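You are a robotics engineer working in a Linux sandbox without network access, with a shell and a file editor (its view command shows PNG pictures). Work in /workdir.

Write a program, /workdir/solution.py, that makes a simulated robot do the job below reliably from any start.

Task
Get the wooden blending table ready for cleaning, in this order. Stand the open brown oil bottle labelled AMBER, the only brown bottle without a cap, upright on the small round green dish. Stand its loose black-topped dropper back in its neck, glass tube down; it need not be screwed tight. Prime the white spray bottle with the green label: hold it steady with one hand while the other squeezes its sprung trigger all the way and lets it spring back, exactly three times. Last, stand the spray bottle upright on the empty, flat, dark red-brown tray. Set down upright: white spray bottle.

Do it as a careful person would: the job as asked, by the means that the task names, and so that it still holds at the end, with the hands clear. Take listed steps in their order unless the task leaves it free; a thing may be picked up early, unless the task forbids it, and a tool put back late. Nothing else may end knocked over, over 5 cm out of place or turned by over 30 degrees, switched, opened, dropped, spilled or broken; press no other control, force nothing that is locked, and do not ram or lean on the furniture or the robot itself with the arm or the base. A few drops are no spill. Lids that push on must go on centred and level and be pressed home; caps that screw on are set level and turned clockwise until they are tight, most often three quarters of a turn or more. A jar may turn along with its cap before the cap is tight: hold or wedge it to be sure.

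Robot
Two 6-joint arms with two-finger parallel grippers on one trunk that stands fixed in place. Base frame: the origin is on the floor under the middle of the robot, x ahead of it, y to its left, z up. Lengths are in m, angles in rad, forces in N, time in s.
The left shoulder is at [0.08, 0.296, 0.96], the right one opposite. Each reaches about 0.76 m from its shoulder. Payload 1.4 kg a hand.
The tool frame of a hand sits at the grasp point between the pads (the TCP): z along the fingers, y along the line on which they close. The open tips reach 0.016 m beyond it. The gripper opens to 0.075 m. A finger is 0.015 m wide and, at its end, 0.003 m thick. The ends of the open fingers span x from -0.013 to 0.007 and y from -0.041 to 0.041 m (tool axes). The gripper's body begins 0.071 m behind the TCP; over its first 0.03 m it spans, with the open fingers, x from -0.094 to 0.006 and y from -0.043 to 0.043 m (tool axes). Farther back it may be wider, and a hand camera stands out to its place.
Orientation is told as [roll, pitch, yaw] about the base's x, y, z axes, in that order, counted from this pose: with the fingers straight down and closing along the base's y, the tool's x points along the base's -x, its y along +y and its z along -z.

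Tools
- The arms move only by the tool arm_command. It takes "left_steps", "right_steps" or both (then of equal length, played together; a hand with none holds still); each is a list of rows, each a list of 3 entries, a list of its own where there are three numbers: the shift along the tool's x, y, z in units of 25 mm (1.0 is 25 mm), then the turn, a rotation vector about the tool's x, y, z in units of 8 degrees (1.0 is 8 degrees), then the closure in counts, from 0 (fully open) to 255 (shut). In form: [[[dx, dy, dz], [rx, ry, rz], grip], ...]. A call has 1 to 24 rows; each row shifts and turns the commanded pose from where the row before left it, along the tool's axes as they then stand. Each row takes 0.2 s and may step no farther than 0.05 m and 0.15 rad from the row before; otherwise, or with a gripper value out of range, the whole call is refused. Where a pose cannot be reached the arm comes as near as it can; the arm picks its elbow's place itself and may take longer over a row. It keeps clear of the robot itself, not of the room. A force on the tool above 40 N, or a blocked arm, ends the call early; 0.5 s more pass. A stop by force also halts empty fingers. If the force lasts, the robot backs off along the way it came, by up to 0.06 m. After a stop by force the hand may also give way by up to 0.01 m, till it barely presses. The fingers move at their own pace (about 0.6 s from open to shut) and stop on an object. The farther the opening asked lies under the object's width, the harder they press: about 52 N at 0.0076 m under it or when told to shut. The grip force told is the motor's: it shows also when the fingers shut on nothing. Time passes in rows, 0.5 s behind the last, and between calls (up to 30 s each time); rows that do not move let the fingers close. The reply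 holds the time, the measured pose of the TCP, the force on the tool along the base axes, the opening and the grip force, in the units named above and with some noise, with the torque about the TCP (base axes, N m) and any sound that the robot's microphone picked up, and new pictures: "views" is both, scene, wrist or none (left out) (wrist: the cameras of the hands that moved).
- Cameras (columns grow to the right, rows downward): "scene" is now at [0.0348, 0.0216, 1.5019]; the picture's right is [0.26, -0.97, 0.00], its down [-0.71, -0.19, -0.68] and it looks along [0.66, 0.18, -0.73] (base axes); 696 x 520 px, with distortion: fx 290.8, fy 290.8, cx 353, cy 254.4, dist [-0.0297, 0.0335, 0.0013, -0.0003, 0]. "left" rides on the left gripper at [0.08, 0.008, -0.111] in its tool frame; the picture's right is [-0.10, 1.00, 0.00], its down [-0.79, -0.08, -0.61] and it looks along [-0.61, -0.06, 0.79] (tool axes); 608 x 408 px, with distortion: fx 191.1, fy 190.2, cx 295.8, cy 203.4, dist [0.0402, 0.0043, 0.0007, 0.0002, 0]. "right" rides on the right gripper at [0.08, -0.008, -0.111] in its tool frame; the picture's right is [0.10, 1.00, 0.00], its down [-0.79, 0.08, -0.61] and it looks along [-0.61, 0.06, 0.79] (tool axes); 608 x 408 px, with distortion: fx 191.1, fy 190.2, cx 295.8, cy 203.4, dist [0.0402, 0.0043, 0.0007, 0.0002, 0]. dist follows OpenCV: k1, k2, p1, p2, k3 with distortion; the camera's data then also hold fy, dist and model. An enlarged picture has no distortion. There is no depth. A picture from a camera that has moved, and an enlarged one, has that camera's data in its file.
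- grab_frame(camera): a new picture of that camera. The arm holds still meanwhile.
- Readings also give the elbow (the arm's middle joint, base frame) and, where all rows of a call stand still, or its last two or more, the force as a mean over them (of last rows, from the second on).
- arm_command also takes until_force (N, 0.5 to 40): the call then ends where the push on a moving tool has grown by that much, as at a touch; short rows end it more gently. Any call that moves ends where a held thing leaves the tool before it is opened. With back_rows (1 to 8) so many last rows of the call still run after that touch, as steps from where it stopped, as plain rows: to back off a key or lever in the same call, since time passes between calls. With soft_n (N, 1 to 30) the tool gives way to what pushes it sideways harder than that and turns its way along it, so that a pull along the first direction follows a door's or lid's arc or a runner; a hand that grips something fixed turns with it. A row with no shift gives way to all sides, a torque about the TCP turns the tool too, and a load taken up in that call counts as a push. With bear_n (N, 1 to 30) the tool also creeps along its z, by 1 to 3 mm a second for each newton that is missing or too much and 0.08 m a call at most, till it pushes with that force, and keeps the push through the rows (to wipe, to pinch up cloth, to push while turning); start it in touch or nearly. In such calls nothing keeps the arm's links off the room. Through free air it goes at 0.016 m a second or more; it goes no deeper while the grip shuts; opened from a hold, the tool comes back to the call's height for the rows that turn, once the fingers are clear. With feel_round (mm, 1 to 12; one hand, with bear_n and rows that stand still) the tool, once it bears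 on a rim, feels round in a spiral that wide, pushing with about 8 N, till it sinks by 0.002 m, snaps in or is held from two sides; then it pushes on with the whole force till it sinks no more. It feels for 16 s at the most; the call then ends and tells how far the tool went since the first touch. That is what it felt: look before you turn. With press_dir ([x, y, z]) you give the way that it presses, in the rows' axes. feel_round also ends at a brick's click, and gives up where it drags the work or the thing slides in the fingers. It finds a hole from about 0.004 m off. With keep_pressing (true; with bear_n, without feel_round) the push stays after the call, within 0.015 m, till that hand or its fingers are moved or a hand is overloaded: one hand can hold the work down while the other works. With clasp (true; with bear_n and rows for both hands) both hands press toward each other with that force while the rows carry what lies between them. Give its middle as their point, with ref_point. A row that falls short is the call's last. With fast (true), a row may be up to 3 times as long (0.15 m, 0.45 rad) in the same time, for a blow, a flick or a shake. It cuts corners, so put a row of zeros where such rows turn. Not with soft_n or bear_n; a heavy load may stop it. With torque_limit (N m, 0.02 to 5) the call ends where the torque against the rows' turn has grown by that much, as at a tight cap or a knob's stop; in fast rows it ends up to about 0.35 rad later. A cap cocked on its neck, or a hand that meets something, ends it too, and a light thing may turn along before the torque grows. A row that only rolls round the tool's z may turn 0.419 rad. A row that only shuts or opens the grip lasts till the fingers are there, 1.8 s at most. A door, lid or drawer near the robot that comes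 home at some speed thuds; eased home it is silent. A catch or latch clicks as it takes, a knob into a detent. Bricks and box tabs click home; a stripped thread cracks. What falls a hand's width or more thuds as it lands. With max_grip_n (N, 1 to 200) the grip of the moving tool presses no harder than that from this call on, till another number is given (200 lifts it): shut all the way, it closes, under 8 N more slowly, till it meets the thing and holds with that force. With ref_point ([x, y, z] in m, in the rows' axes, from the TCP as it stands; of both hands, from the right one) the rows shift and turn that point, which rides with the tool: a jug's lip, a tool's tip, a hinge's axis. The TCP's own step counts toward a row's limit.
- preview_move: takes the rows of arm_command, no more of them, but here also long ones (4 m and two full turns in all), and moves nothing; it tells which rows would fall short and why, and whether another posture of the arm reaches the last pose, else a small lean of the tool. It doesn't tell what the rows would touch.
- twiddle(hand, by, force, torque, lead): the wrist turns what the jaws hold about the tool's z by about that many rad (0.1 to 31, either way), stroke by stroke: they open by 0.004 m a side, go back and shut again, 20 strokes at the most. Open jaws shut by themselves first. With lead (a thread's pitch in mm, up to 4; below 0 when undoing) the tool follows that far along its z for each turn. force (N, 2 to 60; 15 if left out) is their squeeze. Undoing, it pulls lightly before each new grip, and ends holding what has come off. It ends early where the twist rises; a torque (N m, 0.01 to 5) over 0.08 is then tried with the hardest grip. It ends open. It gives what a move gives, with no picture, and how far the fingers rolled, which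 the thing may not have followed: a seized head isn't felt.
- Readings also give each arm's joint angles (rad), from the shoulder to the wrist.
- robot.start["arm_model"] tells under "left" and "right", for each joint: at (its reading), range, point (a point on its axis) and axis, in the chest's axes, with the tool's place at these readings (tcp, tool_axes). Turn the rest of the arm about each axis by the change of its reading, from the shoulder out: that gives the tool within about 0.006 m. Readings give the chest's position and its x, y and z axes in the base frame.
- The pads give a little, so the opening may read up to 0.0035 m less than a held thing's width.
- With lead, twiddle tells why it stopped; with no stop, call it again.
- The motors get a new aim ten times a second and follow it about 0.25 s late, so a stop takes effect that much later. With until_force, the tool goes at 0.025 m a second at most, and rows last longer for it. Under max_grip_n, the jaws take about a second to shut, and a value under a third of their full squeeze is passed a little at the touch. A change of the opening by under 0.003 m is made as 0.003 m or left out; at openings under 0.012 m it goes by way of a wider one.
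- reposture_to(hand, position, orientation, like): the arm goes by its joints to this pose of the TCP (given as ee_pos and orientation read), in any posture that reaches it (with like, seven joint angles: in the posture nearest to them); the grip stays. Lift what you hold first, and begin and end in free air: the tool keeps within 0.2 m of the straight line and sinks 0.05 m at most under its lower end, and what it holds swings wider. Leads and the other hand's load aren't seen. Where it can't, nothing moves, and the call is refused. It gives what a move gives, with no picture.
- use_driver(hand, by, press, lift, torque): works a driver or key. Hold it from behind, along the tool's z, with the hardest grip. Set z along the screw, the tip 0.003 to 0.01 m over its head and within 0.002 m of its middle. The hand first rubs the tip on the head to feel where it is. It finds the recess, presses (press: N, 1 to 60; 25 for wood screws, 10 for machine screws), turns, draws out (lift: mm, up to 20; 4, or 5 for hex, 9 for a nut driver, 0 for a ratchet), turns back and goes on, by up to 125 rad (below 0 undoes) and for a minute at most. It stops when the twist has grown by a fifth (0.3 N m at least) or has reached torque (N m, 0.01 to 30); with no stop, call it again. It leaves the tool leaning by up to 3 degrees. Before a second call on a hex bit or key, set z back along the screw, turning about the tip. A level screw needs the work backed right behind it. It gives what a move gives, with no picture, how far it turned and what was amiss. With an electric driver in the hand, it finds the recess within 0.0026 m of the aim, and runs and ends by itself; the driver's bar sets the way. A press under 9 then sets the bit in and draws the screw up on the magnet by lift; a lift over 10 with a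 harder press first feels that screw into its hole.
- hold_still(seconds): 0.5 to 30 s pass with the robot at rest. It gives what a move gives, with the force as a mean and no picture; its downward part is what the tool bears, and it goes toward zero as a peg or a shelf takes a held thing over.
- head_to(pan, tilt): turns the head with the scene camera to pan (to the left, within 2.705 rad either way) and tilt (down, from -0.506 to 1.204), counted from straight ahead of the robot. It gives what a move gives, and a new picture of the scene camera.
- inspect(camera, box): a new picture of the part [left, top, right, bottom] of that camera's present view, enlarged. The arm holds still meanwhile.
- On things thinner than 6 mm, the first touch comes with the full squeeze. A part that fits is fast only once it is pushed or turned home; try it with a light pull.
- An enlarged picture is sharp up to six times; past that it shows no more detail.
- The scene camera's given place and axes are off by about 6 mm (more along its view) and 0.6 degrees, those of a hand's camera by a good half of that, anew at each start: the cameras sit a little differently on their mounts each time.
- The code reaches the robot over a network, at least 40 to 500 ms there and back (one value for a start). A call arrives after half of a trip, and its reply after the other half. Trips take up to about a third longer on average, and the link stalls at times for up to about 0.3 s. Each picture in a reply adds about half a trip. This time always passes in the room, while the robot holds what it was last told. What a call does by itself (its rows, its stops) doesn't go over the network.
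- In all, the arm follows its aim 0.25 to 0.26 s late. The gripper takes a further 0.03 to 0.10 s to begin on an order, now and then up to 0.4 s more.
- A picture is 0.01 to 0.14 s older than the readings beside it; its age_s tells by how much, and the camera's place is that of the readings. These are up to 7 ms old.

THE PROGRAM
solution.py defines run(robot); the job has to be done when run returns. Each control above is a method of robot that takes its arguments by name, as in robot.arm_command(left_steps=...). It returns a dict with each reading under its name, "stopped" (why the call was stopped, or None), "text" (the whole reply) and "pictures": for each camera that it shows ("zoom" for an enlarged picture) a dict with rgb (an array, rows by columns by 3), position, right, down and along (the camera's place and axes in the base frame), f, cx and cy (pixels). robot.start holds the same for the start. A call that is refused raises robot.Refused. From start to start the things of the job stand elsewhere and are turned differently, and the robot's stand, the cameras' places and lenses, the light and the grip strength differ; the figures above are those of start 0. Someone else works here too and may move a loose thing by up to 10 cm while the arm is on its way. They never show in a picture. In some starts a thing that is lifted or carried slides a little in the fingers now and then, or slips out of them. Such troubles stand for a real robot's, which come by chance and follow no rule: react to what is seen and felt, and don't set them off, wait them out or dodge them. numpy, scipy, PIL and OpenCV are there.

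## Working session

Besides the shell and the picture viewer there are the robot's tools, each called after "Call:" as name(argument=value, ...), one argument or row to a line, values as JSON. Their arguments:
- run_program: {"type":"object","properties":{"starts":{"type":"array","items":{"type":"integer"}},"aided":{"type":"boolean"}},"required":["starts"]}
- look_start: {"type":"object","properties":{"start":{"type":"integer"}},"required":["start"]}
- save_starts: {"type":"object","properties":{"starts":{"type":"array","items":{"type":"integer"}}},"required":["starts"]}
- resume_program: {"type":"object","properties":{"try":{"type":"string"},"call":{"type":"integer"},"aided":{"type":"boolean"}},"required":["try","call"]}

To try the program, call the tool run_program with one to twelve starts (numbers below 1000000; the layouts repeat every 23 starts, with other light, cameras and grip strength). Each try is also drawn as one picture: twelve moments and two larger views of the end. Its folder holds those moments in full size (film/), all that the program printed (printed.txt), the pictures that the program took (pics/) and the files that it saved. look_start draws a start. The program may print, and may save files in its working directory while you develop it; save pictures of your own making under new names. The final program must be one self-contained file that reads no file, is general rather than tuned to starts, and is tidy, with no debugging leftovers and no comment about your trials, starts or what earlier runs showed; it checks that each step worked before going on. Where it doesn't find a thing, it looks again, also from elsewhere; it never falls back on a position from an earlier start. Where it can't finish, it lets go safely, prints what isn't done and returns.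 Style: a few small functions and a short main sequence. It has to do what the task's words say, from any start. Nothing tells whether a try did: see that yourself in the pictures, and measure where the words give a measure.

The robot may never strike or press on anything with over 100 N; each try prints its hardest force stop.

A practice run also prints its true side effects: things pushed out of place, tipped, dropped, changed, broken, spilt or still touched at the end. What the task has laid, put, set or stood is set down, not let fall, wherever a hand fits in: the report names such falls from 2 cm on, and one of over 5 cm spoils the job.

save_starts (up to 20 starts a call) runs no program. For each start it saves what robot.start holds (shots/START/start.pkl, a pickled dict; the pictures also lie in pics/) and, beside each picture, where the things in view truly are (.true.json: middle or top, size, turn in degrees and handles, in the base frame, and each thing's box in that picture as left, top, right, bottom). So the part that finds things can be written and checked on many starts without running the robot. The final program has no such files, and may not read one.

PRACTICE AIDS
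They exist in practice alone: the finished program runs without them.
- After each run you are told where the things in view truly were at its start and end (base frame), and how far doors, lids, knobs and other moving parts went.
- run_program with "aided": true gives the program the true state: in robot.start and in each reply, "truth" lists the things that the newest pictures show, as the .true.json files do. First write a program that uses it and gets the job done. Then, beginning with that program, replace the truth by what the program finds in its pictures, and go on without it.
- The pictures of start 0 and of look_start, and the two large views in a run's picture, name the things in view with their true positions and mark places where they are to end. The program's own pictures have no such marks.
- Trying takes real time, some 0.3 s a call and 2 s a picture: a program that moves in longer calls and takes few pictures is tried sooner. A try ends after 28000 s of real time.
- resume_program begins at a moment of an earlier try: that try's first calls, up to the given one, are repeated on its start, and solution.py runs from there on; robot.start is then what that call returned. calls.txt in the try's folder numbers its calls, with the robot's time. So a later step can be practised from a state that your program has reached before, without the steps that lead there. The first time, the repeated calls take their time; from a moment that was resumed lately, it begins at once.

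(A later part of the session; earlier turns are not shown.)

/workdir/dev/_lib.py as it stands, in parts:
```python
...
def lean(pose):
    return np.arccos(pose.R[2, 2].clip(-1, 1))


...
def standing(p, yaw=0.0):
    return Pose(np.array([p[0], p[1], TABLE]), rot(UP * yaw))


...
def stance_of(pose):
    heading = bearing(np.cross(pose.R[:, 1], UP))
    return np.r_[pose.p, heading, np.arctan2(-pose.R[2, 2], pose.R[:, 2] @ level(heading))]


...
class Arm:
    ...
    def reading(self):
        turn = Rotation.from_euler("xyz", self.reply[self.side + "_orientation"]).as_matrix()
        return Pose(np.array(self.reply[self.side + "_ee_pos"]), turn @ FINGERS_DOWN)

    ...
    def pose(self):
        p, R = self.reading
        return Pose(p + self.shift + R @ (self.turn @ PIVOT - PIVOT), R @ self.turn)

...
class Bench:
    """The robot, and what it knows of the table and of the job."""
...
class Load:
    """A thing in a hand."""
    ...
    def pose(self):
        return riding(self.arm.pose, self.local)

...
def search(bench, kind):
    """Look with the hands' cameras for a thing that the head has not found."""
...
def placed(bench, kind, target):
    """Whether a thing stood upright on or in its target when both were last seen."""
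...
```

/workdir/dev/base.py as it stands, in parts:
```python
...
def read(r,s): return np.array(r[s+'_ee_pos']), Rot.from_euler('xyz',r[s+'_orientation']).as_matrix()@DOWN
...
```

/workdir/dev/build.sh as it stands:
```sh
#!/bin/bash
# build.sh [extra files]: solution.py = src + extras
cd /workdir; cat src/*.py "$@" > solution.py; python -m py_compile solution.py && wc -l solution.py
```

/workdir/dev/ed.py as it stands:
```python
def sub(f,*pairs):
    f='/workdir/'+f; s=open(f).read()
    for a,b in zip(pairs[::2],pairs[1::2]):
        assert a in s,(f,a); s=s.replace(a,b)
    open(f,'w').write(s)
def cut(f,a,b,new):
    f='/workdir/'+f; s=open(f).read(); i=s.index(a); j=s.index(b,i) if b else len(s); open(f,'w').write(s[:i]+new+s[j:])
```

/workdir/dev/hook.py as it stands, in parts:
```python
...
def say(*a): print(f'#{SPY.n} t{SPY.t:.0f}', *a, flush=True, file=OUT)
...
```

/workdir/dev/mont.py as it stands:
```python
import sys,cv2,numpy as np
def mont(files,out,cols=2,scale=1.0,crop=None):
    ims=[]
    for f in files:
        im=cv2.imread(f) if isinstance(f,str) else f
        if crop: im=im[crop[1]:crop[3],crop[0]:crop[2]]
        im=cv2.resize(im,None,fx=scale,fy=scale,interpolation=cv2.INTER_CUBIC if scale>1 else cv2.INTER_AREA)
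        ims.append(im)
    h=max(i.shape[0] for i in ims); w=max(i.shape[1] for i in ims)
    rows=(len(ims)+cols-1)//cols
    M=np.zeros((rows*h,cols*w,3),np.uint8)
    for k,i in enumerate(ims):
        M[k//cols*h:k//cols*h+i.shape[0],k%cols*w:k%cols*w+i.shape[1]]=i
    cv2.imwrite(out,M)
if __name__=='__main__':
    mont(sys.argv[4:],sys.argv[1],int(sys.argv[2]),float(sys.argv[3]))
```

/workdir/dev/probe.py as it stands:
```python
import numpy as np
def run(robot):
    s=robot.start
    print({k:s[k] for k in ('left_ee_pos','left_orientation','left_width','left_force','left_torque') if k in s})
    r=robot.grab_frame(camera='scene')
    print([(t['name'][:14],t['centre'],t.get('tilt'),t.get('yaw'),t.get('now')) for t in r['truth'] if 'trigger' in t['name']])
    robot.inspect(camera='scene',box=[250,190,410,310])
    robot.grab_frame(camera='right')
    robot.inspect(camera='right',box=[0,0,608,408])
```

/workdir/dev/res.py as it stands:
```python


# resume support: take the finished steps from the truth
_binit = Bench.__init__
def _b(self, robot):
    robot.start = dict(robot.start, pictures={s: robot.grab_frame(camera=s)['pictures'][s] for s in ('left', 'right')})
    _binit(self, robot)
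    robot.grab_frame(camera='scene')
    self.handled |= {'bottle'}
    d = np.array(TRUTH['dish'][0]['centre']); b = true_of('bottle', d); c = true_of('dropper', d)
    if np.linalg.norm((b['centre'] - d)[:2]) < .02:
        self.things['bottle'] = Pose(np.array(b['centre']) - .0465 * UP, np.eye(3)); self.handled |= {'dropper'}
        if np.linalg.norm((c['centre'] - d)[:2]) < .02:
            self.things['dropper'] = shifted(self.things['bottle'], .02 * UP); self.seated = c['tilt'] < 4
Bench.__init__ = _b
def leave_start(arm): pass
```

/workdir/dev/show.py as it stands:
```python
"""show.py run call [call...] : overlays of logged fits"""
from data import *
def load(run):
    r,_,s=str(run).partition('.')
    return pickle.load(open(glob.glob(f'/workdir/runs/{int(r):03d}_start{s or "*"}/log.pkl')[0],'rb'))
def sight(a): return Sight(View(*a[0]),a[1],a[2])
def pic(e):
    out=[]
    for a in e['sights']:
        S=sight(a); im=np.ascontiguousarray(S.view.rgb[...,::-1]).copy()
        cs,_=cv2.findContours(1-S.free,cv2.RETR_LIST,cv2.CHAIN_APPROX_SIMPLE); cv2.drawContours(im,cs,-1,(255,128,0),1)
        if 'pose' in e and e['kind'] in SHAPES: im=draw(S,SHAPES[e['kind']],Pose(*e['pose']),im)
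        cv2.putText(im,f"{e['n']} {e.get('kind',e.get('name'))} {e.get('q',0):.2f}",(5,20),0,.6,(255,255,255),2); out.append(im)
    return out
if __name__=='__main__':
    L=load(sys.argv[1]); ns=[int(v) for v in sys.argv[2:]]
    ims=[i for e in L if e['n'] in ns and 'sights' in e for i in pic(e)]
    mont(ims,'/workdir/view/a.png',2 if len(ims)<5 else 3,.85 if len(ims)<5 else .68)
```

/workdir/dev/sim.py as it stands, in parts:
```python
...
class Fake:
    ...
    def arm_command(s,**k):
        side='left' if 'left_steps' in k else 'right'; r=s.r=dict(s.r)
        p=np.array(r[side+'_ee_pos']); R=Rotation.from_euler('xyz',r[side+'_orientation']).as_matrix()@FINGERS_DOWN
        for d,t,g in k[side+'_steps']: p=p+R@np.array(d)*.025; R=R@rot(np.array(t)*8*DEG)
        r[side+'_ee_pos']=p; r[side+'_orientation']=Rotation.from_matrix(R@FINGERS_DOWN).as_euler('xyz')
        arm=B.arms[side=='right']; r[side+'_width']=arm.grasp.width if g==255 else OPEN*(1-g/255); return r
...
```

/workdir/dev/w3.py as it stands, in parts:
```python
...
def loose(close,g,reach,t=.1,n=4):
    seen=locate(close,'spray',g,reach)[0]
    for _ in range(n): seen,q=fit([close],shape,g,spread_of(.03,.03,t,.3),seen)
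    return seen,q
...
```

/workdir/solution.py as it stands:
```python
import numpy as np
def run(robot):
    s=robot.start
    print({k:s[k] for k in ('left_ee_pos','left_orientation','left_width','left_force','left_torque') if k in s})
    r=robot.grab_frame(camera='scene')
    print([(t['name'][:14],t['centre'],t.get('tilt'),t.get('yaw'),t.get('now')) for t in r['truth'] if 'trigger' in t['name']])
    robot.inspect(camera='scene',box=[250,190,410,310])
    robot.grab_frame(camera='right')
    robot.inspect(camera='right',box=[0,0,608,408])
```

Call:
resume_program(
  try="048_start7006",
  call=340,
  aided=true,
)

```text
start 7006: the program ran to its end; ended at 397 s after 4 calls; force stops 0; side effects: spray is still touched; picture: runs/050_start7006/film.png
truly, at the start (base frame, m): dropper bottle middle [0.679, 0.155, 0.977], turned 9.0 degrees; card dish middle [0.5, 0.196, 0.935], turned -73.0 degrees; dropper cap middle [0.57, 0.3, 0.985], turned -90.0 degrees; trigger bottle of glass cleaner middle [0.522, 0.052, 1.065], turned -63.0 degrees; spray bottle trigger middle [0.505, 0.085, 1.155], turned to -0.0 degrees (shut 0.0, open 20.0); card tray middle [0.468, -0.155, 0.936], turned -30.0 degrees; dropper bottle middle [0.712, 0.257, 0.977], turned -43.0 degrees; dropper bottle middle [0.718, 0.306, 0.977], turned -133.0 degrees; dropper bottle middle [0.718, 0.359, 0.977], turned 72.0 degrees; dropper bottle middle [0.677, 0.501, 0.977], turned -126.0 degrees; dropper cap middle [0.712, 0.257, 1.004], turned -43.0 degrees; dropper cap middle [0.718, 0.306, 1.004], turned -133.0 degrees; dropper cap middle [0.718, 0.359, 1.004], turned 72.0 degrees; blotter stand middle [0.74, -0.25, 0.95], turned -90.0 degrees; dropper cap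 middle [0.677, 0.501, 1.004], turned -126.0 degrees
truly, at the end (base frame, m): dropper bottle middle [0.505, 0.188, 0.981], turned 15.0 degrees; card dish middle [0.5, 0.196, 0.935], turned -73.0 degrees; dropper cap middle [0.505, 0.188, 1.01], turned -84.0 degrees; trigger bottle of glass cleaner middle [0.37, 0.072, 1.064], turned -42.0 degrees; spray bottle trigger middle [0.331, 0.097, 1.15], turned to -0.0 degrees (shut 0.0, open 20.0); card tray middle [0.468, -0.155, 0.936], turned -30.0 degrees; dropper cap middle [0.712, 0.257, 1.004], turned -43.0 degrees; dropper bottle middle [0.712, 0.257, 0.977], turned -43.0 degrees; dropper cap middle [0.718, 0.306, 1.004], turned -133.0 degrees; dropper bottle middle [0.718, 0.306, 0.977], turned -133.0 degrees; dropper bottle middle [0.816, 0.149, 0.994], turned -145.0 degrees; dropper cap middle [0.718, 0.359, 1.004], turned 72.0 degrees; dropper bottle middle [0.718, 0.359, 0.977], turned 72.0 degrees; dropper cap middle [0.83, 0.087, 1.004], turned 162.0 degrees; dropper bottle middle [0.83, 0.087, 0.977], turned 162.0 degrees; dropper bottle middle [0.816, 0.2, 0.994], turned 146.0 degrees
truly, parts that move: spray bottle trigger turns from 0 (shut) to 20 (open) degrees: -0 at the start, -0 to -0 on the way, -0 at the end
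{'left_ee_pos': [0.4126, 0.0737, 0.9947], 'left_orientation': [-0.009, -1.366, -0.679], 'left_width': 0.0751, 'left_force': [-0.9, -2.1, 1.9], 'left_torque': [0.15, 0.05, 0.05]}
[('trigger bottle', [0.37, 0.072, 1.064], 8, -42.0, None), ('spray bottle t', [0.331, 0.097, 1.15], None, None, -0.0)]
```

Call:
resume_program(
  try="048_start7006",
  call=341,
  aided=true,
)

```text
start 7006: the program ran to its end; ended at 400 s after 4 calls; force stops 0; side effects: spray is still touched; spray trigger is still touched; picture: runs/051_start7006/film.png
truly, at the start (base frame, m): dropper bottle middle [0.679, 0.155, 0.977], turned 9.0 degrees; card dish middle [0.5, 0.196, 0.935], turned -73.0 degrees; dropper cap middle [0.57, 0.3, 0.985], turned -90.0 degrees; trigger bottle of glass cleaner middle [0.522, 0.052, 1.065], turned -63.0 degrees; spray bottle trigger middle [0.505, 0.085, 1.155], turned to -0.0 degrees (shut 0.0, open 20.0); card tray middle [0.468, -0.155, 0.936], turned -30.0 degrees; dropper bottle middle [0.712, 0.257, 0.977], turned -43.0 degrees; dropper bottle middle [0.718, 0.306, 0.977], turned -133.0 degrees; dropper bottle middle [0.718, 0.359, 0.977], turned 72.0 degrees; dropper bottle middle [0.677, 0.501, 0.977], turned -126.0 degrees; dropper cap middle [0.712, 0.257, 1.004], turned -43.0 degrees; dropper cap middle [0.718, 0.306, 1.004], turned -133.0 degrees; dropper cap middle [0.718, 0.359, 1.004], turned 72.0 degrees; blotter stand middle [0.74, -0.25, 0.95], turned -90.0 degrees; dropper cap middle [0.677, 0.501, 1.004], turned -126.0 degrees
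truly, at the end (base frame, m): dropper bottle middle [0.505, 0.188, 0.981], turned 15.0 degrees; card dish middle [0.5, 0.196, 0.935], turned -73.0 degrees; dropper cap middle [0.505, 0.188, 1.01], turned -84.0 degrees; trigger bottle of glass cleaner middle [0.286, 0.144, 1.041], turned -38.0 degrees; spray bottle trigger middle [0.25, 0.157, 1.131], turned to -0.0 degrees (shut 0.0, open 20.0); card tray middle [0.468, -0.155, 0.936], turned -30.0 degrees; dropper bottle middle [0.712, 0.257, 0.977], turned -43.0 degrees; dropper cap middle [0.712, 0.257, 1.004], turned -43.0 degrees; dropper bottle middle [0.718, 0.306, 0.977], turned -133.0 degrees; dropper cap middle [0.718, 0.306, 1.004], turned -133.0 degrees
truly, parts that move: spray bottle trigger turns from 0 (shut) to 20 (open) degrees: -0 at the start, -0 to -0 on the way, -0 at the end
{'left_ee_pos': [0.3205, 0.1485, 0.9778], 'left_orientation': [-0.194, -1.127, -0.471], 'left_width': 0.0751, 'left_force': [0.7, -2.5, -9.8], 'left_torque': [-0.06, -0.13, 0.04]}
[('trigger bottle', [0.286, 0.144, 1.041], 8, -38.0, None), ('spray bottle t', [0.25, 0.157, 1.13], None, None, -0.0)]
```

```bash
cd /workdir; sed -n '255,302p' runs/048_start7006/calls.txt | awk '{printf "%s:%s:%s ", $1,$2,substr($4,1,4)}'; P=runs/048_start7006/pics; python dev/mont.py view/a.png 3 0.62 $P/290_scene.png $P/298_zoom.png $P/325_zoom.png $P/337_scene.png $P/345_zoom.png $P/369_zoom.png; cat $P/325_zoom.json | head -c 700; dev/build.sh dev/hook.py
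```

```text
255:290.6:arm_ 256:294.4:arm_ 257:295.6:head 258:296.0:insp 259:296.5:insp 260:296.8:insp 261:297.3:insp 262:297.6:insp 263:299.3:arm_ 264:303.1:arm_ 265:303.3:insp 266:303.8:grab 267:304.2:insp 268:306.0:arm_ 269:306.2:grab 270:306.6:insp 271:309.2:arm_ 272:310.2:arm_ 273:311.2:arm_ 274:313.0:arm_ 275:313.9:arm_ 276:315.5:arm_ 277:316.6:arm_ 278:317.8:arm_ 279:318.9:arm_ 280:320.1:arm_ 281:321.2:arm_ 282:322.3:arm_ 283:323.5:arm_ 284:324.6:arm_ 285:326.0:arm_ 286:327.1:arm_ 287:328.3:arm_ 288:329.6:arm_ 289:329.8:grab 290:330.3:insp 291:333.5:arm_ 292:334.9:arm_ 293:336.2:arm_ 294:337.6:arm_ 295:338.9:arm_ 296:340.0:arm_ 297:341.2:arm_ 298:342.2:arm_ 299:345.1:arm_ 300:349.1:arm_ 301:350.4:head 302:350.8:insp {"position": [0.0388, 0.0044, 1.5037], "right": [0.0521, -0.9986, 0.0], "down": [-0.7164, -0.0374, -0.6967], "along": [0.6958, 0.0363, -0.7173], "f": 889.9, "cx": 386.2, "cy": 293.2, "age_s": 0.019}1729 solution.py
```

View /workdir/view/a.png

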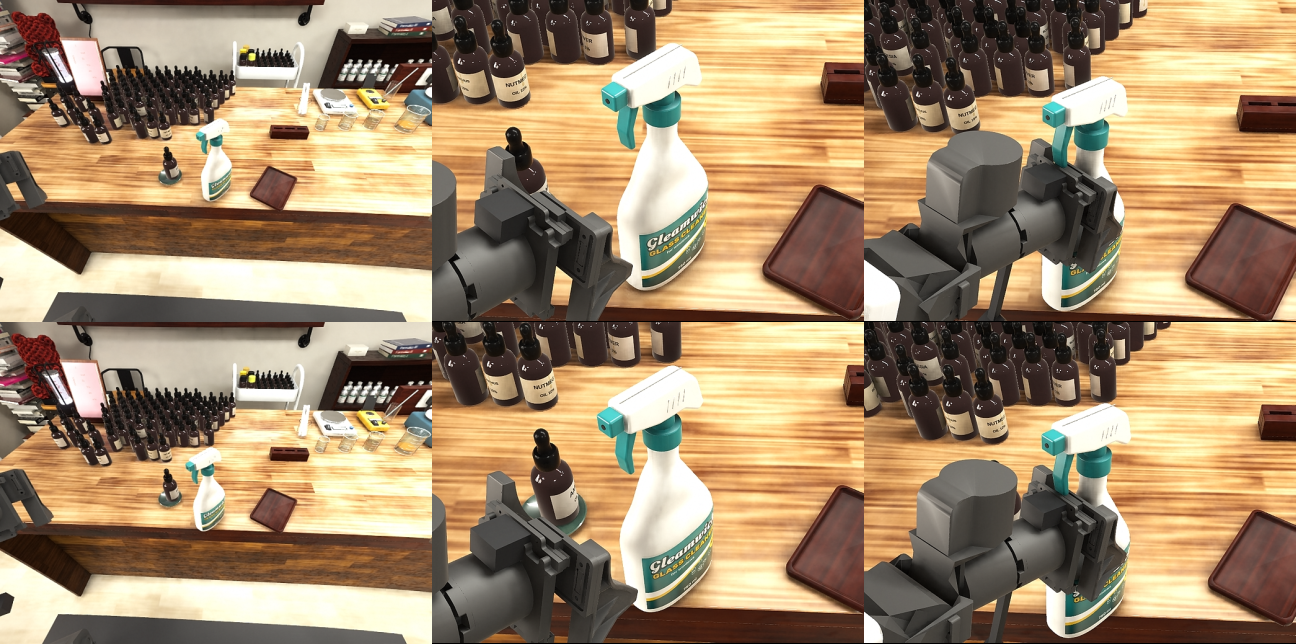

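Call:
run_program(
  starts=[7006],
  aided=true,
)

```text
start 7006: the program ran to its end; ended at 380 s after 341 calls; force stops 0; side effects: none; picture: runs/052_start7006/film.png
truly, at the start (base frame, m): dropper bottle middle [0.679, 0.155, 0.977], turned 9.0 degrees; card dish middle [0.5, 0.196, 0.935], turned -73.0 degrees; dropper cap middle [0.57, 0.3, 0.985], turned -90.0 degrees; trigger bottle of glass cleaner middle [0.522, 0.052, 1.065], turned -63.0 degrees; spray bottle trigger middle [0.505, 0.085, 1.155], turned to -0.0 degrees (shut 0.0, open 20.0); card tray middle [0.468, -0.155, 0.936], turned -30.0 degrees; dropper bottle middle [0.712, 0.257, 0.977], turned -43.0 degrees; dropper bottle middle [0.718, 0.306, 0.977], turned -133.0 degrees; dropper bottle middle [0.718, 0.359, 0.977], turned 72.0 degrees; dropper bottle middle [0.677, 0.501, 0.977], turned -126.0 degrees; dropper cap middle [0.712, 0.257, 1.004], turned -43.0 degrees; dropper cap middle [0.718, 0.306, 1.004], turned -133.0 degrees; dropper cap middle [0.718, 0.359, 1.004], turned 72.0 degrees; blotter stand middle [0.74, -0.25, 0.95], turned -90.0 degrees; dropper cap middle [0.677, 0.501, 1.004], turned -126.0 degrees
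truly, at the end (base frame, m): dropper bottle middle [0.497, 0.191, 0.981], turned 17.0 degrees; card dish middle [0.5, 0.196, 0.935], turned -73.0 degrees; dropper cap middle [0.497, 0.191, 1.01], turned -109.0 degrees; trigger bottle of glass cleaner middle [0.462, -0.156, 1.071], turned -29.0 degrees; spray bottle trigger middle [0.43, -0.138, 1.161], turned to -0.0 degrees (shut 0.0, open 20.0); card tray middle [0.468, -0.155, 0.936], turned -30.0 degrees
truly, parts that move: spray bottle trigger turns from 0 (shut) to 20 (open) degrees: -0 at the start, -0 to 20 on the way, -0 at the end
Done.
```

```bash
cd /workdir; cp dev/probe.py solution.py; sed -n '/PLAN spray -> tray/,$p' runs/052_start7006/log.txt | cut -c1-140 | head -14
```

```text
#284 t308 PLAN spray -> tray left z0.065 p20 h321->330 [0.453 0.031] [ 0.468 -0.152]
#287 t316   locate spray q0.71 -guess [ 0.1  0.1 -0.1] -true [ 1.7 -0.2 -0.3] lean 0.1/0 yaw 141/139
#289 t316   locate spray q0.52 -guess [ 3.7 -3.4  1.6] -true [ 5.3 -3.6  1.4] lean 0.0/0 yaw 141/139
#289 t316 HAND left shift [-24.5   3.2   1. ] turn [-0.  -5.3  1. ]
#292 t319   locate spray q0.47 -guess [-0.3  1.6 -2.9] -true [ 1.3  1.4 -3.1] lean 0.0/0 yaw 141/139
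#296 t327 shut left 0.0564 41.5 shift [-24.1   1.6   3.9] turn [ 0.1 -4.8  0.8]
#309 t339   locate spray q0.70 -guess [-1.   0.1 -0.1] -true [ 1.3 -0.4 -0.1] lean 1.2/1 yaw 141/139
#309 t339   fit spray q0.81 -guess [ 3.8  1.1 -3.8] -true [ 5.7  0.  -3.8] lean 1.4/1 yaw 139/139
#309 t339   fit spray q0.81 -guess [0.7 0.2 0.1] -true [ 2.4 -0.1 -0.8] lean 1.4/1 yaw 140/139
#312 t342   locate spray q0.70 -guess [-2.7 -0.6 -0.1] -true [0.3 1.7 0.5] lean 3.2/3 yaw 142/141
#312 t342   fit spray q0.82 -guess [ 2.6 -1.1 -6.4] -true [ 6.9  0.9 -5.8] lean 2.8/3 yaw 141/141
#312 t342   fit spray q0.82 -guess [ 0.5  0.2 -0.3] -true [ 4.   1.3 -3.5] lean 2.9/3 yaw 141/141
#315 t346   locate spray q0.76 -guess [-1.4  1.4 -0.1] -true [ 2.6  2.3 -1.3] lean 2.4/2 yaw 144/144
#315 t346   fit spray q0.88 -guess [ 3.6 -2.6 -6.7] -true [ 9.5 -0.6 -7.8] lean 1.6/2 yaw 143/144
```

Call:
resume_program(
  try="048_start7006",
  call=275,
  aided=true,
)

```text
start 7006: the program ran to its end; ended at 315 s after 4 calls; force stops 0; side effects: none; picture: runs/053_start7006/film.png
truly, at the start (base frame, m): dropper bottle middle [0.679, 0.155, 0.977], turned 9.0 degrees; card dish middle [0.5, 0.196, 0.935], turned -73.0 degrees; dropper cap middle [0.57, 0.3, 0.985], turned -90.0 degrees; trigger bottle of glass cleaner middle [0.522, 0.052, 1.065], turned -63.0 degrees; spray bottle trigger middle [0.505, 0.085, 1.155], turned to -0.0 degrees (shut 0.0, open 20.0); card tray middle [0.468, -0.155, 0.936], turned -30.0 degrees; dropper bottle middle [0.712, 0.257, 0.977], turned -43.0 degrees; dropper bottle middle [0.718, 0.306, 0.977], turned -133.0 degrees; dropper bottle middle [0.718, 0.359, 0.977], turned 72.0 degrees; dropper bottle middle [0.677, 0.501,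 0.977], turned -126.0 degrees; dropper cap middle [0.712, 0.257, 1.004], turned -43.0 degrees; dropper cap middle [0.718, 0.306, 1.004], turned -133.0 degrees; dropper cap middle [0.718, 0.359, 1.004], turned 72.0 degrees; blotter stand middle [0.74, -0.25, 0.95], turned -90.0 degrees; dropper cap middle [0.677, 0.501, 1.004], turned -126.0 degrees
truly, at the end (base frame, m): dropper bottle middle [0.505, 0.188, 0.981], turned 15.0 degrees; card dish middle [0.5, 0.196, 0.935], turned -73.0 degrees; dropper cap middle [0.505, 0.188, 1.01], turned -84.0 degrees; trigger bottle of glass cleaner middle [0.448, 0.033, 1.065], turned -41.0 degrees; spray bottle trigger middle [0.42, 0.057, 1.155], turned to -0.0 degrees (shut 0.0, open 20.0); card tray middle [0.468, -0.155, 0.936], turned -30.0 degrees; dropper bottle middle [0.712, 0.257, 0.977], turned -43.0 degrees; dropper cap middle [0.712, 0.257, 1.004], turned -43.0 degrees; dropper bottle middle [0.718, 0.306, 0.977], turned -133.0 degrees; dropper cap middle [0.718, 0.306, 1.004], turned -133.0 degrees; dropper bottle middle [0.816, 0.149, 0.994], turned -145.0 degrees; dropper bottle middle [0.83, 0.087, 0.977], turned 162.0 degrees; dropper cap middle [0.83, 0.087, 1.004], turned 162.0 degrees; dropper bottle middle [0.816, 0.2, 0.994], turned 146.0 degrees; blotter stand middle [0.74, -0.25, 0.95], turned -90.0 degrees; dropper bottle middle [0.718, 0.359, 0.977], turned 72.0 degrees
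truly, parts that move: spray bottle trigger turns from 0 (shut) to 20 (open) degrees: -0 at the start, -0 to 20 on the way, -0 at the end
{'left_ee_pos': [0.4603, 0.0425, 0.9753], 'left_orientation': [-0.042, -1.136, -0.628], 'left_width': 0.0751, 'left_force': [-1.9, 1.3, 0.7], 'left_torque': [0.03, 0.13, -0.03]}
[('trigger bottle', [0.448, 0.033, 1.065], 0, -41.0, None), ('spray bottle t', [0.42, 0.057, 1.155], None, None, -0.0)]
```

Call:
resume_program(
  try="048_start7006",
  call=288,
  aided=true,
)

```text
start 7006: the program ran to its end; ended at 331 s after 4 calls; force stops 0; side effects: spray is still touched; picture: runs/054_start7006/film.png
truly, at the start (base frame, m): dropper bottle middle [0.679, 0.155, 0.977], turned 9.0 degrees; card dish middle [0.5, 0.196, 0.935], turned -73.0 degrees; dropper cap middle [0.57, 0.3, 0.985], turned -90.0 degrees; trigger bottle of glass cleaner middle [0.522, 0.052, 1.065], turned -63.0 degrees; spray bottle trigger middle [0.505, 0.085, 1.155], turned to -0.0 degrees (shut 0.0, open 20.0); card tray middle [0.468, -0.155, 0.936], turned -30.0 degrees; dropper bottle middle [0.712, 0.257, 0.977], turned -43.0 degrees; dropper bottle middle [0.718, 0.306, 0.977], turned -133.0 degrees; dropper bottle middle [0.718, 0.359, 0.977], turned 72.0 degrees; dropper bottle middle [0.677, 0.501, 0.977], turned -126.0 degrees; dropper cap middle [0.712, 0.257, 1.004], turned -43.0 degrees; dropper cap middle [0.718, 0.306, 1.004], turned -133.0 degrees; dropper cap middle [0.718, 0.359, 1.004], turned 72.0 degrees; blotter stand middle [0.74, -0.25, 0.95], turned -90.0 degrees; dropper cap middle [0.677, 0.501, 1.004], turned -126.0 degrees
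truly, at the end (base frame, m): dropper bottle middle [0.505, 0.188, 0.981], turned 15.0 degrees; card dish middle [0.5, 0.196, 0.935], turned -73.0 degrees; dropper cap middle [0.505, 0.188, 1.01], turned -84.0 degrees; trigger bottle of glass cleaner middle [0.436, 0.044, 1.07], turned -40.0 degrees; spray bottle trigger middle [0.417, 0.06, 1.164], turned to -0.0 degrees (shut 0.0, open 20.0); card tray middle [0.468, -0.155, 0.936], turned -30.0 degrees; dropper cap middle [0.712, 0.257, 1.004], turned -43.0 degrees; dropper bottle middle [0.712, 0.257, 0.977], turned -43.0 degrees; dropper cap middle [0.718, 0.306, 1.004], turned -133.0 degrees; dropper bottle middle [0.718, 0.306, 0.977], turned -133.0 degrees; dropper cap middle [0.83, 0.087, 1.004], turned 162.0 degrees; dropper bottle middle [0.816, 0.149, 0.994], turned -145.0 degrees; dropper bottle middle [0.83, 0.087, 0.977], turned 162.0 degrees; dropper bottle middle [0.816, 0.2, 0.994], turned 146.0 degrees; blotter stand middle [0.74, -0.25, 0.95], turned -90.0 degrees; dropper cap middle [0.718, 0.359, 1.004], turned 72.0 degrees
truly, parts that move: spray bottle trigger turns from 0 (shut) to 20 (open) degrees: -0 at the start, -0 to -0 on the way, -0 at the end
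{'left_ee_pos': [0.4566, 0.0428, 1.0084], 'left_orientation': [-0.035, -1.15, -0.635], 'left_width': 0.0547, 'left_force': [4.8, -3.5, -5.2], 'left_torque': [0.01, 0.11, -0.01]}
[('trigger bottle', [0.436, 0.044, 1.07], 8, -40.0, None), ('spray bottle t', [0.417, 0.06, 1.164], None, None, -0.0)]
```

Call:
resume_program(
  try="048_start7006",
  call=330,
  aided=true,
)

```text
start 7006: the program ran to its end; ended at 384 s after 4 calls; force stops 0; side effects: spray is still touched; picture: runs/055_start7006/film.png
truly, at the start (base frame, m): dropper bottle middle [0.679, 0.155, 0.977], turned 9.0 degrees; card dish middle [0.5, 0.196, 0.935], turned -73.0 degrees; dropper cap middle [0.57, 0.3, 0.985], turned -90.0 degrees; trigger bottle of glass cleaner middle [0.522, 0.052, 1.065], turned -63.0 degrees; spray bottle trigger middle [0.505, 0.085, 1.155], turned to -0.0 degrees (shut 0.0, open 20.0); card tray middle [0.468, -0.155, 0.936], turned -30.0 degrees; dropper bottle middle [0.712, 0.257, 0.977], turned -43.0 degrees; dropper bottle middle [0.718, 0.306, 0.977], turned -133.0 degrees; dropper bottle middle [0.718, 0.359, 0.977], turned 72.0 degrees; dropper bottle middle [0.677, 0.501, 0.977], turned -126.0 degrees; dropper cap middle [0.712, 0.257, 1.004], turned -43.0 degrees; dropper cap middle [0.718, 0.306, 1.004], turned -133.0 degrees; dropper cap middle [0.718, 0.359, 1.004], turned 72.0 degrees; blotter stand middle [0.74, -0.25, 0.95], turned -90.0 degrees; dropper cap middle [0.677, 0.501, 1.004], turned -126.0 degrees
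truly, at the end (base frame, m): dropper bottle middle [0.505, 0.188, 0.981], turned 15.0 degrees; dropper cap middle [0.505, 0.188, 1.01], turned -84.0 degrees; trigger bottle of glass cleaner middle [0.416, 0.056, 1.081], turned -39.0 degrees; spray bottle trigger middle [0.39, 0.078, 1.172], turned to -0.0 degrees (shut 0.0, open 20.0); card tray middle [0.468, -0.155, 0.936], turned -30.0 degrees; dropper cap middle [0.712, 0.257, 1.004], turned -43.0 degrees; dropper bottle middle [0.712, 0.257, 0.977], turned -43.0 degrees; dropper cap middle [0.718, 0.306, 1.004], turned -133.0 degrees; dropper bottle middle [0.718, 0.306, 0.977], turned -133.0 degrees; dropper bottle middle [0.816, 0.149, 0.994], turned -145.0 degrees; dropper cap middle [0.83, 0.087, 1.004], turned 162.0 degrees; dropper bottle middle [0.83, 0.087, 0.977], turned 162.0 degrees; dropper cap middle [0.718, 0.359, 1.004], turned 72.0 degrees; dropper bottle middle [0.718, 0.359, 0.977], turned 72.0 degrees; dropper bottle middle [0.816, 0.2, 0.994], turned 146.0 degrees
truly, parts that move: spray bottle trigger turns from 0 (shut) to 20 (open) degrees: -0 at the start, -0 to -0 on the way, -0 at the end
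{'left_ee_pos': [0.4198, 0.0688, 0.9933], 'left_orientation': [-0.06, -1.075, -0.614], 'left_width': 0.0564, 'left_force': [3.7, -2.8, -6.1], 'left_torque': [0.15, 0.23, -0.01]}
[('trigger bottle', [0.416, 0.056, 1.081], 1, -39.0, None), ('spray bottle t', [0.39, 0.078, 1.172], None, None, -0.0)]
```

```bash
cd /workdir; dev/build.sh >/dev/null
cd dev; cat > chk4.py <<'E'
from show import *
import glob,re,collections
count=collections.Counter()
for d in sorted(glob.glob('../runs/0[2345]*_start*')):
    if not os.path.exists(d+'/log.txt'): continue
    m=re.search(r'(\d+)_start(\d+)',d); tag=f'{int(m[1])}.{m[2]}'
    if int(m[1])<25: continue
    lines=open(d+'/log.txt').read().splitlines(); cur=None; yaw=None; eps=[]
    for l in lines:
        y=re.search(r'locate spray .* yaw (-?\d+)/',l)
        if y: yaw=int(y[1])
        p=re.match(r'#(\d+) t\d+ PLAN spray -> (\w+) (\w+) z([\d.]+) p\d+ h(-?\d+)',l)
        if p:
            rel=(int(p[5])-yaw+180)%360-180
            cur=dict(n=int(p[1]),kind='neck' if float(p[4])>.1 else 'front' if abs(rel)>90 else 'rear',set=[],tilts=[]); eps.append(cur)
        elif cur and 'SURVEY' in l and "'spray'" not in l.split('gone')[1].split('fallen')[0]: cur['end']=int(l[1:].split()[0]); cur=None
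        elif cur and 'SETBACK' in l: cur['set'].append(l.split('SETBACK')[1][-45:])
        elif cur and (t:=re.search(r'fit spray .* lean [\d.]+/(\d+)',l)): cur['tilts'].append(int(t[1]))
    for e in eps:
        count[e['kind']]+=1
        if any('hold' in s or 'tool' in s or 'measured' in s for s in e['set']):
            count[e['kind']+' lost']+=1
            L=load(tag); T=[(x['n'],x['truth']['spray'][0]) for x in L if x.get('truth',{}).get('spray') and e['n']<=x['n']<=e.get('end',1e9)]
            if T: print(tag,e['kind'],e['n'],'moved',((np.array(T[-1][1]['centre'])-T[0][1]['centre'])*1000).round(),'max tilt',max(t['tilt'] for _,t in T),'from',T[0][1]['centre'][:2])
print(count)
E
grep -q "^import os\|, os" data.py || sed -i '1s/^/import os\n/' chk4.py; python chk4.py
```

```text
31.45 neck 225 moved [-38.  25.   0.] max tilt 6 from [0.61, -0.189]
32.65 rear 187 moved [  -39.   603. -1038.] max tilt 91 from [0.438, -0.004]
32.68 neck 225 moved [  76.  174. -107.] max tilt 91 from [0.61, -0.184]
38.269402 neck 272 moved [2. 2. 0.] max tilt 0 from [0.458, -0.187]
38.433670 rear 26 moved [ -34. -256.    0.] max tilt 5 from [0.488, 0.178]
41.1673 neck 20 moved [  72.   45. -108.] max tilt 91 from [0.559, -0.191]
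42.1673 neck 20 moved [5. 0. 0.] max tilt 10 from [0.559, -0.191]
42.3 neck 26 moved [-7.  3.  0.] max tilt 12 from [0.409, 0.195]
42.5 rear 26 moved [ 2. -2.  0.] max tilt 9 from [0.488, 0.178]
43.5 rear 26 moved [ 2. -2.  0.] max tilt 9 from [0.488, 0.178]
44.5004 neck 285 moved [0. 4. 0.] max tilt 0 from [0.354, -0.121]
46.5021 rear 256 moved [-5.  2.  0.] max tilt 0 from [0.455, -0.061]
46.5021 rear 293 moved [-16.  -8.   0.] max tilt 0 from [0.45, -0.059]
47.5012 neck 19 moved [ 9. -4.  0.] max tilt 0 from [0.548, 0.181]
Counter({'neck': 111, 'front': 58, 'rear': 55, 'neck lost': 9, 'rear lost': 6})
```

```bash
cd /workdir; cat > dev/loose.py <<'E'


# fixture: primed already; loosen the grip after the first lifts of the spray bottle
_b2 = Bench.__init__
def _bb(self, robot):
    _b2(self, robot); self.strokes = 3
Bench.__init__ = _bb
_lift = Load.lift; LOOSE = [2]
def tell(what, arm):
    arm.robot.grab_frame(camera='scene'); t = TRUTH['spray'][0]
    say('TRUE', what, t['centre'], 'tilt', t['tilt'], 'hand', stance_of(arm.pose)[:3], round(stance_of(arm.pose)[4] / DEG), 'w', arm.width, 'lead', round((arm.command.p - arm.reading.p)[2] * 1000))
def _lf(self):
    _lift(self)
    if self.kind == 'spray' and LOOSE[0] and not getattr(self, 'loosened', 0):
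        LOOSE[0] -= 1; self.loosened = 1; a = self.arm; tell('lifted', a); z = a.reading.p[2]
        for f in (9, 7, 6, 5, 4, 3, 2):
            a.reply = a.robot.arm_command(**{a.side + '_steps': [[[0, 0, 0], [0, 0, 0], SHUT]]}, max_grip_n=f)
            if a.reading.p[2] > z + .004: break
        a.reply = a.robot.arm_command(**{a.side + '_steps': [[[0, 0, 0], [0, 0, 0], SHUT]]}, max_grip_n=45)
        tell(f'slid at {f} N', a)
Load.lift = _lf
_rel = Load.release
def _r(self):
    tell('before release', self.arm); say('EST', self.pose.p, round(lean(self.pose) / DEG), 'slid', round(self.slid * 1000))
    j = Arm.jaws
    def jj(arm, *a): tell('before opening', arm); return j(arm, *a)
    Arm.jaws = jj
    try: _rel(self)
    finally: Arm.jaws = j
    tell('released', self.arm)
Load.release = _r
TURNS = 4
E
dev/build.sh dev/hook.py dev/res.py dev/loose.py
```

```text
1777 solution.py
```

Call:
resume_program(
  try="048_start7006",
  call=256,
  aided=true,
)

```text
start 7006: the program ran to its end; ended at 487 s after 192 calls; force stops 0; side effects: none; picture: runs/056_start7006/film.png
truly, at the start (base frame, m): dropper bottle middle [0.679, 0.155, 0.977], turned 9.0 degrees; card dish middle [0.5, 0.196, 0.935], turned -73.0 degrees; dropper cap middle [0.57, 0.3, 0.985], turned -90.0 degrees; trigger bottle of glass cleaner middle [0.522, 0.052, 1.065], turned -63.0 degrees; spray bottle trigger middle [0.505, 0.085, 1.155], turned to -0.0 degrees (shut 0.0, open 20.0); card tray middle [0.468, -0.155, 0.936], turned -30.0 degrees; dropper bottle middle [0.712, 0.257, 0.977], turned -43.0 degrees; dropper bottle middle [0.718, 0.306, 0.977], turned -133.0 degrees; dropper bottle middle [0.718, 0.359, 0.977], turned 72.0 degrees; dropper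 bottle middle [0.677, 0.501, 0.977], turned -126.0 degrees; dropper cap middle [0.712, 0.257, 1.004], turned -43.0 degrees; dropper cap middle [0.718, 0.306, 1.004], turned -133.0 degrees; dropper cap middle [0.718, 0.359, 1.004], turned 72.0 degrees; blotter stand middle [0.74, -0.25, 0.95], turned -90.0 degrees; dropper cap middle [0.677, 0.501, 1.004], turned -126.0 degrees
truly, at the end (base frame, m): dropper bottle middle [0.505, 0.188, 0.981], turned 15.0 degrees; card dish middle [0.5, 0.196, 0.935], turned -73.0 degrees; dropper cap middle [0.505, 0.188, 1.01], turned -84.0 degrees; trigger bottle of glass cleaner middle [0.466, -0.156, 1.071], turned -46.0 degrees; spray bottle trigger middle [0.441, -0.129, 1.161], turned to -0.0 degrees (shut 0.0, open 20.0); card tray middle [0.468, -0.155, 0.936], turned -30.0 degrees
truly, parts that move: spray bottle trigger turns from 0 (shut) to 20 (open) degrees: -0 at the start, -0 to 20 on the way, -0 at the end; balance power switch turns from -10 (shut) to 10 (open) degrees: -10 at the start, -10 to -10 on the way, -10 at the end
Done.
```

```bash
cd /workdir; grep -E "TRUE|EST|PLAN|SETBACK|SURVEY" $(ls -d runs/* | tail -1)/log.txt | cut -c1-150
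```

```text
#14 t297 SURVEY unseen ['dish'] gone ['dish'] fallen [] edge 0.38 clutter 21
#28 t305 SURVEY unseen ['dish'] gone ['dish'] fallen [] edge 0.385 clutter 23
#28 t305 PLAN spray -> None right z0.187 p0 h66->15 [0.45  0.033] [ 0.605 -0.21 ]
#55 t342 TRUE lifted [0.451, 0.037, 1.105] tilt 0 hand [0.451 0.038 1.161] 0 w 0.0309 lead 89
#64 t350 TRUE slid at 2 N [0.45, 0.036, 1.106] tilt 1 hand [0.451 0.038 1.162] 0 w 0.0309 lead 88
#90 t379 TRUE before release [0.607, -0.211, 1.065] tilt 1 hand [ 0.608 -0.206  1.111] 1 w 0.0309 lead -1
#90 t379 EST [ 0.603 -0.207  0.93 ] 0 slid -6
#91 t379 TRUE before opening [0.607, -0.211, 1.065] tilt 1 hand [ 0.608 -0.206  1.111] 1 w 0.0309 lead -1
#93 t380 TRUE released [0.605, -0.212, 1.065] tilt 1 hand [ 0.609 -0.206  1.11 ] 1 w 0.0558 lead -1
#106 t389 SURVEY unseen [] gone [] fallen [] edge 0.385 clutter 23
#106 t389 PLAN spray -> tray right z0.187 p0 h5->45 [ 0.6  -0.21] [ 0.466 -0.151]
#137 t427 TRUE lifted [0.601, -0.216, 1.083] tilt 6 hand [ 0.604 -0.21   1.16 ] 0 w 0.0326 lead 101
#146 t436 TRUE slid at 2 N [0.6, -0.216, 1.083] tilt 6 hand [ 0.604 -0.21   1.159] 0 w 0.0326 lead 101
#179 t471 TRUE before release [0.468, -0.155, 1.071] tilt 1 hand [ 0.47  -0.15   1.142] -6 w 0.0326 lead -7
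#179 t471 EST [ 0.466 -0.153  0.937] 1 slid 19
#180 t471 TRUE before opening [0.468, -0.155, 1.071] tilt 1 hand [ 0.47  -0.15   1.142] -6 w 0.0326 lead -7
#183 t476 TRUE released [0.466, -0.156, 1.071] tilt 0 hand [ 0.469 -0.156  1.119] -5 w 0.0558 lead 1
#192 t485 SURVEY unseen [] gone [] fallen [] edge 0.385 clutter 22
```

```bash
cd /workdir; python - <<'E'
import sys; sys.path.insert(0,'dev')
from ed import *
sub('dev/loose.py',"self.strokes = 3\n","self.strokes = 3\n    self.things['dish'] = standing(TRUTH['dish'][0]['centre']); self.placed.update(bottle=True, dropper=True)\n")
sub('dev/loose.py',"if self.kind == 'spray' and LOOSE[0]","if self.kind == 'spray' and self.grasp.height < .1 and LOOSE[0]")
cut('dev/loose.py',"        for f in (9,","        tell(f'slid","""        for f in (8, 5, 3, 1, 0):
            grip = SHUT if f else int(SHUT * (1 - .0585 / OPEN))
            a.reply = a.robot.arm_command(**{a.side + '_steps': [[[0, 0, 0], [0, 0, 0], grip]] + [[[0, 0, 0], [0, 0, 0], SHUT]]}, max_grip_n=f or 45)
            if a.reading.p[2] > z + .004: break
        a.reply = a.robot.arm_command(**{a.side + '_steps': [[[0, 0, 0], [0, 0, 0], SHUT]]}, max_grip_n=45)
""")
E
dev/build.sh dev/hook.py dev/res.py dev/loose.py
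```

```text
1779 solution.py
```

Call:
resume_program(
  try="048_start7006",
  call=256,
  aided=true,
)

```text
start 7006: the program ran to its end; ended at 446 s after 148 calls; force stops 0; side effects: none; picture: runs/057_start7006/film.png
truly, at the start (base frame, m): dropper bottle middle [0.679, 0.155, 0.977], turned 9.0 degrees; card dish middle [0.5, 0.196, 0.935], turned -73.0 degrees; dropper cap middle [0.57, 0.3, 0.985], turned -90.0 degrees; trigger bottle of glass cleaner middle [0.522, 0.052, 1.065], turned -63.0 degrees; spray bottle trigger middle [0.505, 0.085, 1.155], turned to -0.0 degrees (shut 0.0, open 20.0); card tray middle [0.468, -0.155, 0.936], turned -30.0 degrees; dropper bottle middle [0.712, 0.257, 0.977], turned -43.0 degrees; dropper bottle middle [0.718, 0.306, 0.977], turned -133.0 degrees; dropper bottle middle [0.718, 0.359, 0.977], turned 72.0 degrees; dropper bottle middle [0.677, 0.501, 0.977], turned -126.0 degrees; dropper cap middle [0.712, 0.257, 1.004], turned -43.0 degrees; dropper cap middle [0.718, 0.306, 1.004], turned -133.0 degrees; dropper cap middle [0.718, 0.359, 1.004], turned 72.0 degrees; blotter stand middle [0.74, -0.25, 0.95], turned -90.0 degrees; dropper cap middle [0.677, 0.501, 1.004], turned -126.0 degrees
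truly, at the end (base frame, m): dropper bottle middle [0.505, 0.188, 0.981], turned 15.0 degrees; card dish middle [0.5, 0.196, 0.935], turned -73.0 degrees; dropper cap middle [0.505, 0.188, 1.01], turned -84.0 degrees; trigger bottle of glass cleaner middle [0.467, -0.156, 1.071], turned -30.0 degrees; spray bottle trigger middle [0.435, -0.138, 1.161], turned to -0.0 degrees (shut 0.0, open 20.0); card tray middle [0.468, -0.155, 0.936], turned -30.0 degrees
truly, parts that move: spray bottle trigger turns from 0 (shut) to 20 (open) degrees: -0 at the start, -0 to -0 on the way, -0 at the end
the spray bottle is not in the middle of the tray
Done.
```

```bash
cd /workdir; grep -E "TRUE|EST|PLAN|SETBACK" $(ls -d runs/* | tail -1)/log.txt | cut -c1-150
```

```text
#21 t304 PLAN spray -> tray left z0.065 p20 h321->330 [0.449 0.034] [ 0.466 -0.152]
#48 t337 TRUE lifted [0.445, 0.034, 1.106] tilt 2 hand [0.439 0.042 1.042] 20 w 0.0561 lead 75
#55 t345 TRUE slid at 0 N [0.442, 0.037, 1.085] tilt 12 hand [0.438 0.042 1.039] 20 w 0.0554 lead 77
#93 t385 SETBACK the spray bottle is not in the middle of the tray
#134 t427 TRUE before release [0.467, -0.155, 1.071] tilt 1 hand [ 0.458 -0.147  1.027] 8 w 0.0551 lead -6
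#134 t427 EST [ 0.468 -0.155  0.935] 1 slid 29
#135 t427 TRUE before opening [0.467, -0.155, 1.071] tilt 1 hand [ 0.458 -0.147  1.027] 8 w 0.0551 lead -6
#138 t431 TRUE released [0.467, -0.156, 1.071] tilt 0 hand [ 0.452 -0.142  1.005] 8 w 0.0751 lead -7
```

```bash
cd /workdir; python - <<'E'
import sys; sys.path.insert(0,'dev')
from ed import *
sub('dev/loose.py',"for f in (8, 5, 3, 1, 0):","for f in (0, 0, 0):","if a.reading.p[2] > z + .004: break","tell('step', a)\n            if TRUTH['spray'][0]['centre'][2] < 1.074: break","LOOSE = [2]","LOOSE = [3]","TURNS = 4","TURNS = 5")
E
dev/build.sh dev/hook.py dev/res.py dev/loose.py
```

```text
1780 solution.py
```

Call:
resume_program(
  try="048_start7006",
  call=256,
  aided=true,
)

```text
start 7006: the program ran to its end; ended at 431 s after 134 calls; force stops 0; side effects: none; picture: runs/058_start7006/film.png
truly, at the start (base frame, m): dropper bottle middle [0.679, 0.155, 0.977], turned 9.0 degrees; card dish middle [0.5, 0.196, 0.935], turned -73.0 degrees; dropper cap middle [0.57, 0.3, 0.985], turned -90.0 degrees; trigger bottle of glass cleaner middle [0.522, 0.052, 1.065], turned -63.0 degrees; spray bottle trigger middle [0.505, 0.085, 1.155], turned to -0.0 degrees (shut 0.0, open 20.0); card tray middle [0.468, -0.155, 0.936], turned -30.0 degrees; dropper bottle middle [0.712, 0.257, 0.977], turned -43.0 degrees; dropper bottle middle [0.718, 0.306, 0.977], turned -133.0 degrees; dropper bottle middle [0.718, 0.359, 0.977], turned 72.0 degrees; dropper bottle middle [0.677, 0.501, 0.977], turned -126.0 degrees; dropper cap middle [0.712, 0.257, 1.004], turned -43.0 degrees; dropper cap middle [0.718, 0.306, 1.004], turned -133.0 degrees; dropper cap middle [0.718, 0.359,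 1.004], turned 72.0 degrees; blotter stand middle [0.74, -0.25, 0.95], turned -90.0 degrees; dropper cap middle [0.677, 0.501, 1.004], turned -126.0 degrees
truly, at the end (base frame, m): dropper bottle middle [0.505, 0.188, 0.981], turned 15.0 degrees; card dish middle [0.5, 0.196, 0.935], turned -73.0 degrees; dropper cap middle [0.505, 0.188, 1.01], turned -84.0 degrees; trigger bottle of glass cleaner middle [0.471, -0.157, 1.071], turned -28.0 degrees; spray bottle trigger middle [0.439, -0.14, 1.161], turned to -0.0 degrees (shut 0.0, open 20.0); card tray middle [0.468, -0.155, 0.936], turned -30.0 degrees
truly, parts that move: spray bottle trigger turns from 0 (shut) to 20 (open) degrees: -0 at the start, -0 to -0 on the way, -0 at the end
the spray bottle is not in the middle of the tray
Done.
```

```bash
cd /workdir; grep -E "TRUE|EST|PLAN|SETBACK" $(ls -d runs/* | tail -1)/log.txt | cut -c1-150
```

```text
#21 t304 PLAN spray -> tray left z0.065 p20 h321->330 [0.449 0.034] [ 0.466 -0.152]
#48 t338 TRUE lifted [0.447, 0.034, 1.106] tilt 2 hand [0.443 0.039 1.042] 19 w 0.0561 lead 89
#50 t340 TRUE step [0.443, 0.037, 1.095] tilt 3 hand [0.442 0.04  1.044] 19 w 0.0551 lead 86
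#52 t342 TRUE step [0.443, 0.037, 1.096] tilt 3 hand [0.442 0.04  1.045] 19 w 0.0551 lead 86
#54 t344 TRUE step [0.443, 0.037, 1.096] tilt 3 hand [0.442 0.04  1.045] 19 w 0.0551 lead 86
#56 t346 TRUE slid at 0 N [0.443, 0.037, 1.096] tilt 3 hand [0.442 0.04  1.045] 19 w 0.0551 lead 86
#84 t375 SETBACK the spray bottle is not in the middle of the tray
#120 t412 TRUE before release [0.469, -0.154, 1.071] tilt 1 hand [ 0.462 -0.145  1.021] 17 w 0.0551 lead -8
#120 t412 EST [ 0.469 -0.152  0.935] 0 slid 18
#121 t412 TRUE before opening [0.468, -0.154, 1.071] tilt 1 hand [ 0.462 -0.145  1.021] 17 w 0.0551 lead -8
#124 t416 TRUE released [0.471, -0.157, 1.071] tilt 0 hand [ 0.458 -0.144  0.999] 17 w 0.0751 lead -2
```

```bash
cd /workdir; sed -n '/TRUE slid/,/not in the middle/p' runs/058_start7006/log.txt | grep -vE "locate" | tail -14 | cut -c1-150; python - <<'E'
import sys; sys.path.insert(0,'dev')
from ed import *
sub('dev/loose.py',"for f in (0, 0, 0):","for f, w in ((0, .0595), (0, .061), (0, .063), (0, .066)):","1 - .0585 / OPEN","1 - w / OPEN")
E
dev/build.sh dev/hook.py dev/res.py dev/loose.py
```

```text
#63 t351   fit spray q0.77 -guess [-1.  -0.6  3.1] -true [ 3.4  1.  -3. ] lean 3.3/3 yaw 141/142
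#63 t351   fit spray q0.77 -guess [-0.5 -0.   0. ] -true [ 5.2  0.8 -4.5] lean 3.3/3 yaw 140/142
#66 t355   fit spray q0.65 -guess [-4.5 -3.4 -4.4] -true [ 5.5  0.5 -5.1] lean 3.0/3 yaw 145/146
#66 t355   fit spray q0.65 -guess [-0.7 -0.  -0.1] -true [ 7.6 -0.1 -6.9] lean 3.1/3 yaw 145/146
#70 t358   fit spray q0.59 -guess [-3.4 -0.3  1.1] -true [ 5.4 -0.2 -4.8] lean 3.4/2 yaw 148/149
#70 t358   fit spray q0.61 -guess [-0.7 -0.  -0.3] -true [ 8.3 -1.5 -7.2] lean 3.6/2 yaw 148/149
#70 t358 REL est [  0.5  -7.4 170.6] err [10.5 -4.4 -7.4]
#77 t365   fit spray q0.58 -guess [-7.7  4.8  7.4] -true [-2.   3.8  1.4] lean 1.5/2 yaw 150/151
#77 t365   fit spray q0.61 -guess [-1.3 -0.9 -0.2] -true [ 7.1 -0.3 -6.5] lean 1.2/2 yaw 149/151
#77 t365 REL est [ -2.7  -0.2 157.3] err [ 9.3 -3.2 -6.7]
#77 t365 lower from [-0.5 -1.8 24.3]
#82 t375 lowered to [-3.6  2.7 -7.7]
#84 t375   fit spray q0.64 -guess [-7.6  3.5 -0.3] -true [ 0.8  2.3 -0.4] lean 0.9/0 yaw 150/151
#84 t375 SETBACK the spray bottle is not in the middle of the tray
1780 solution.py
```

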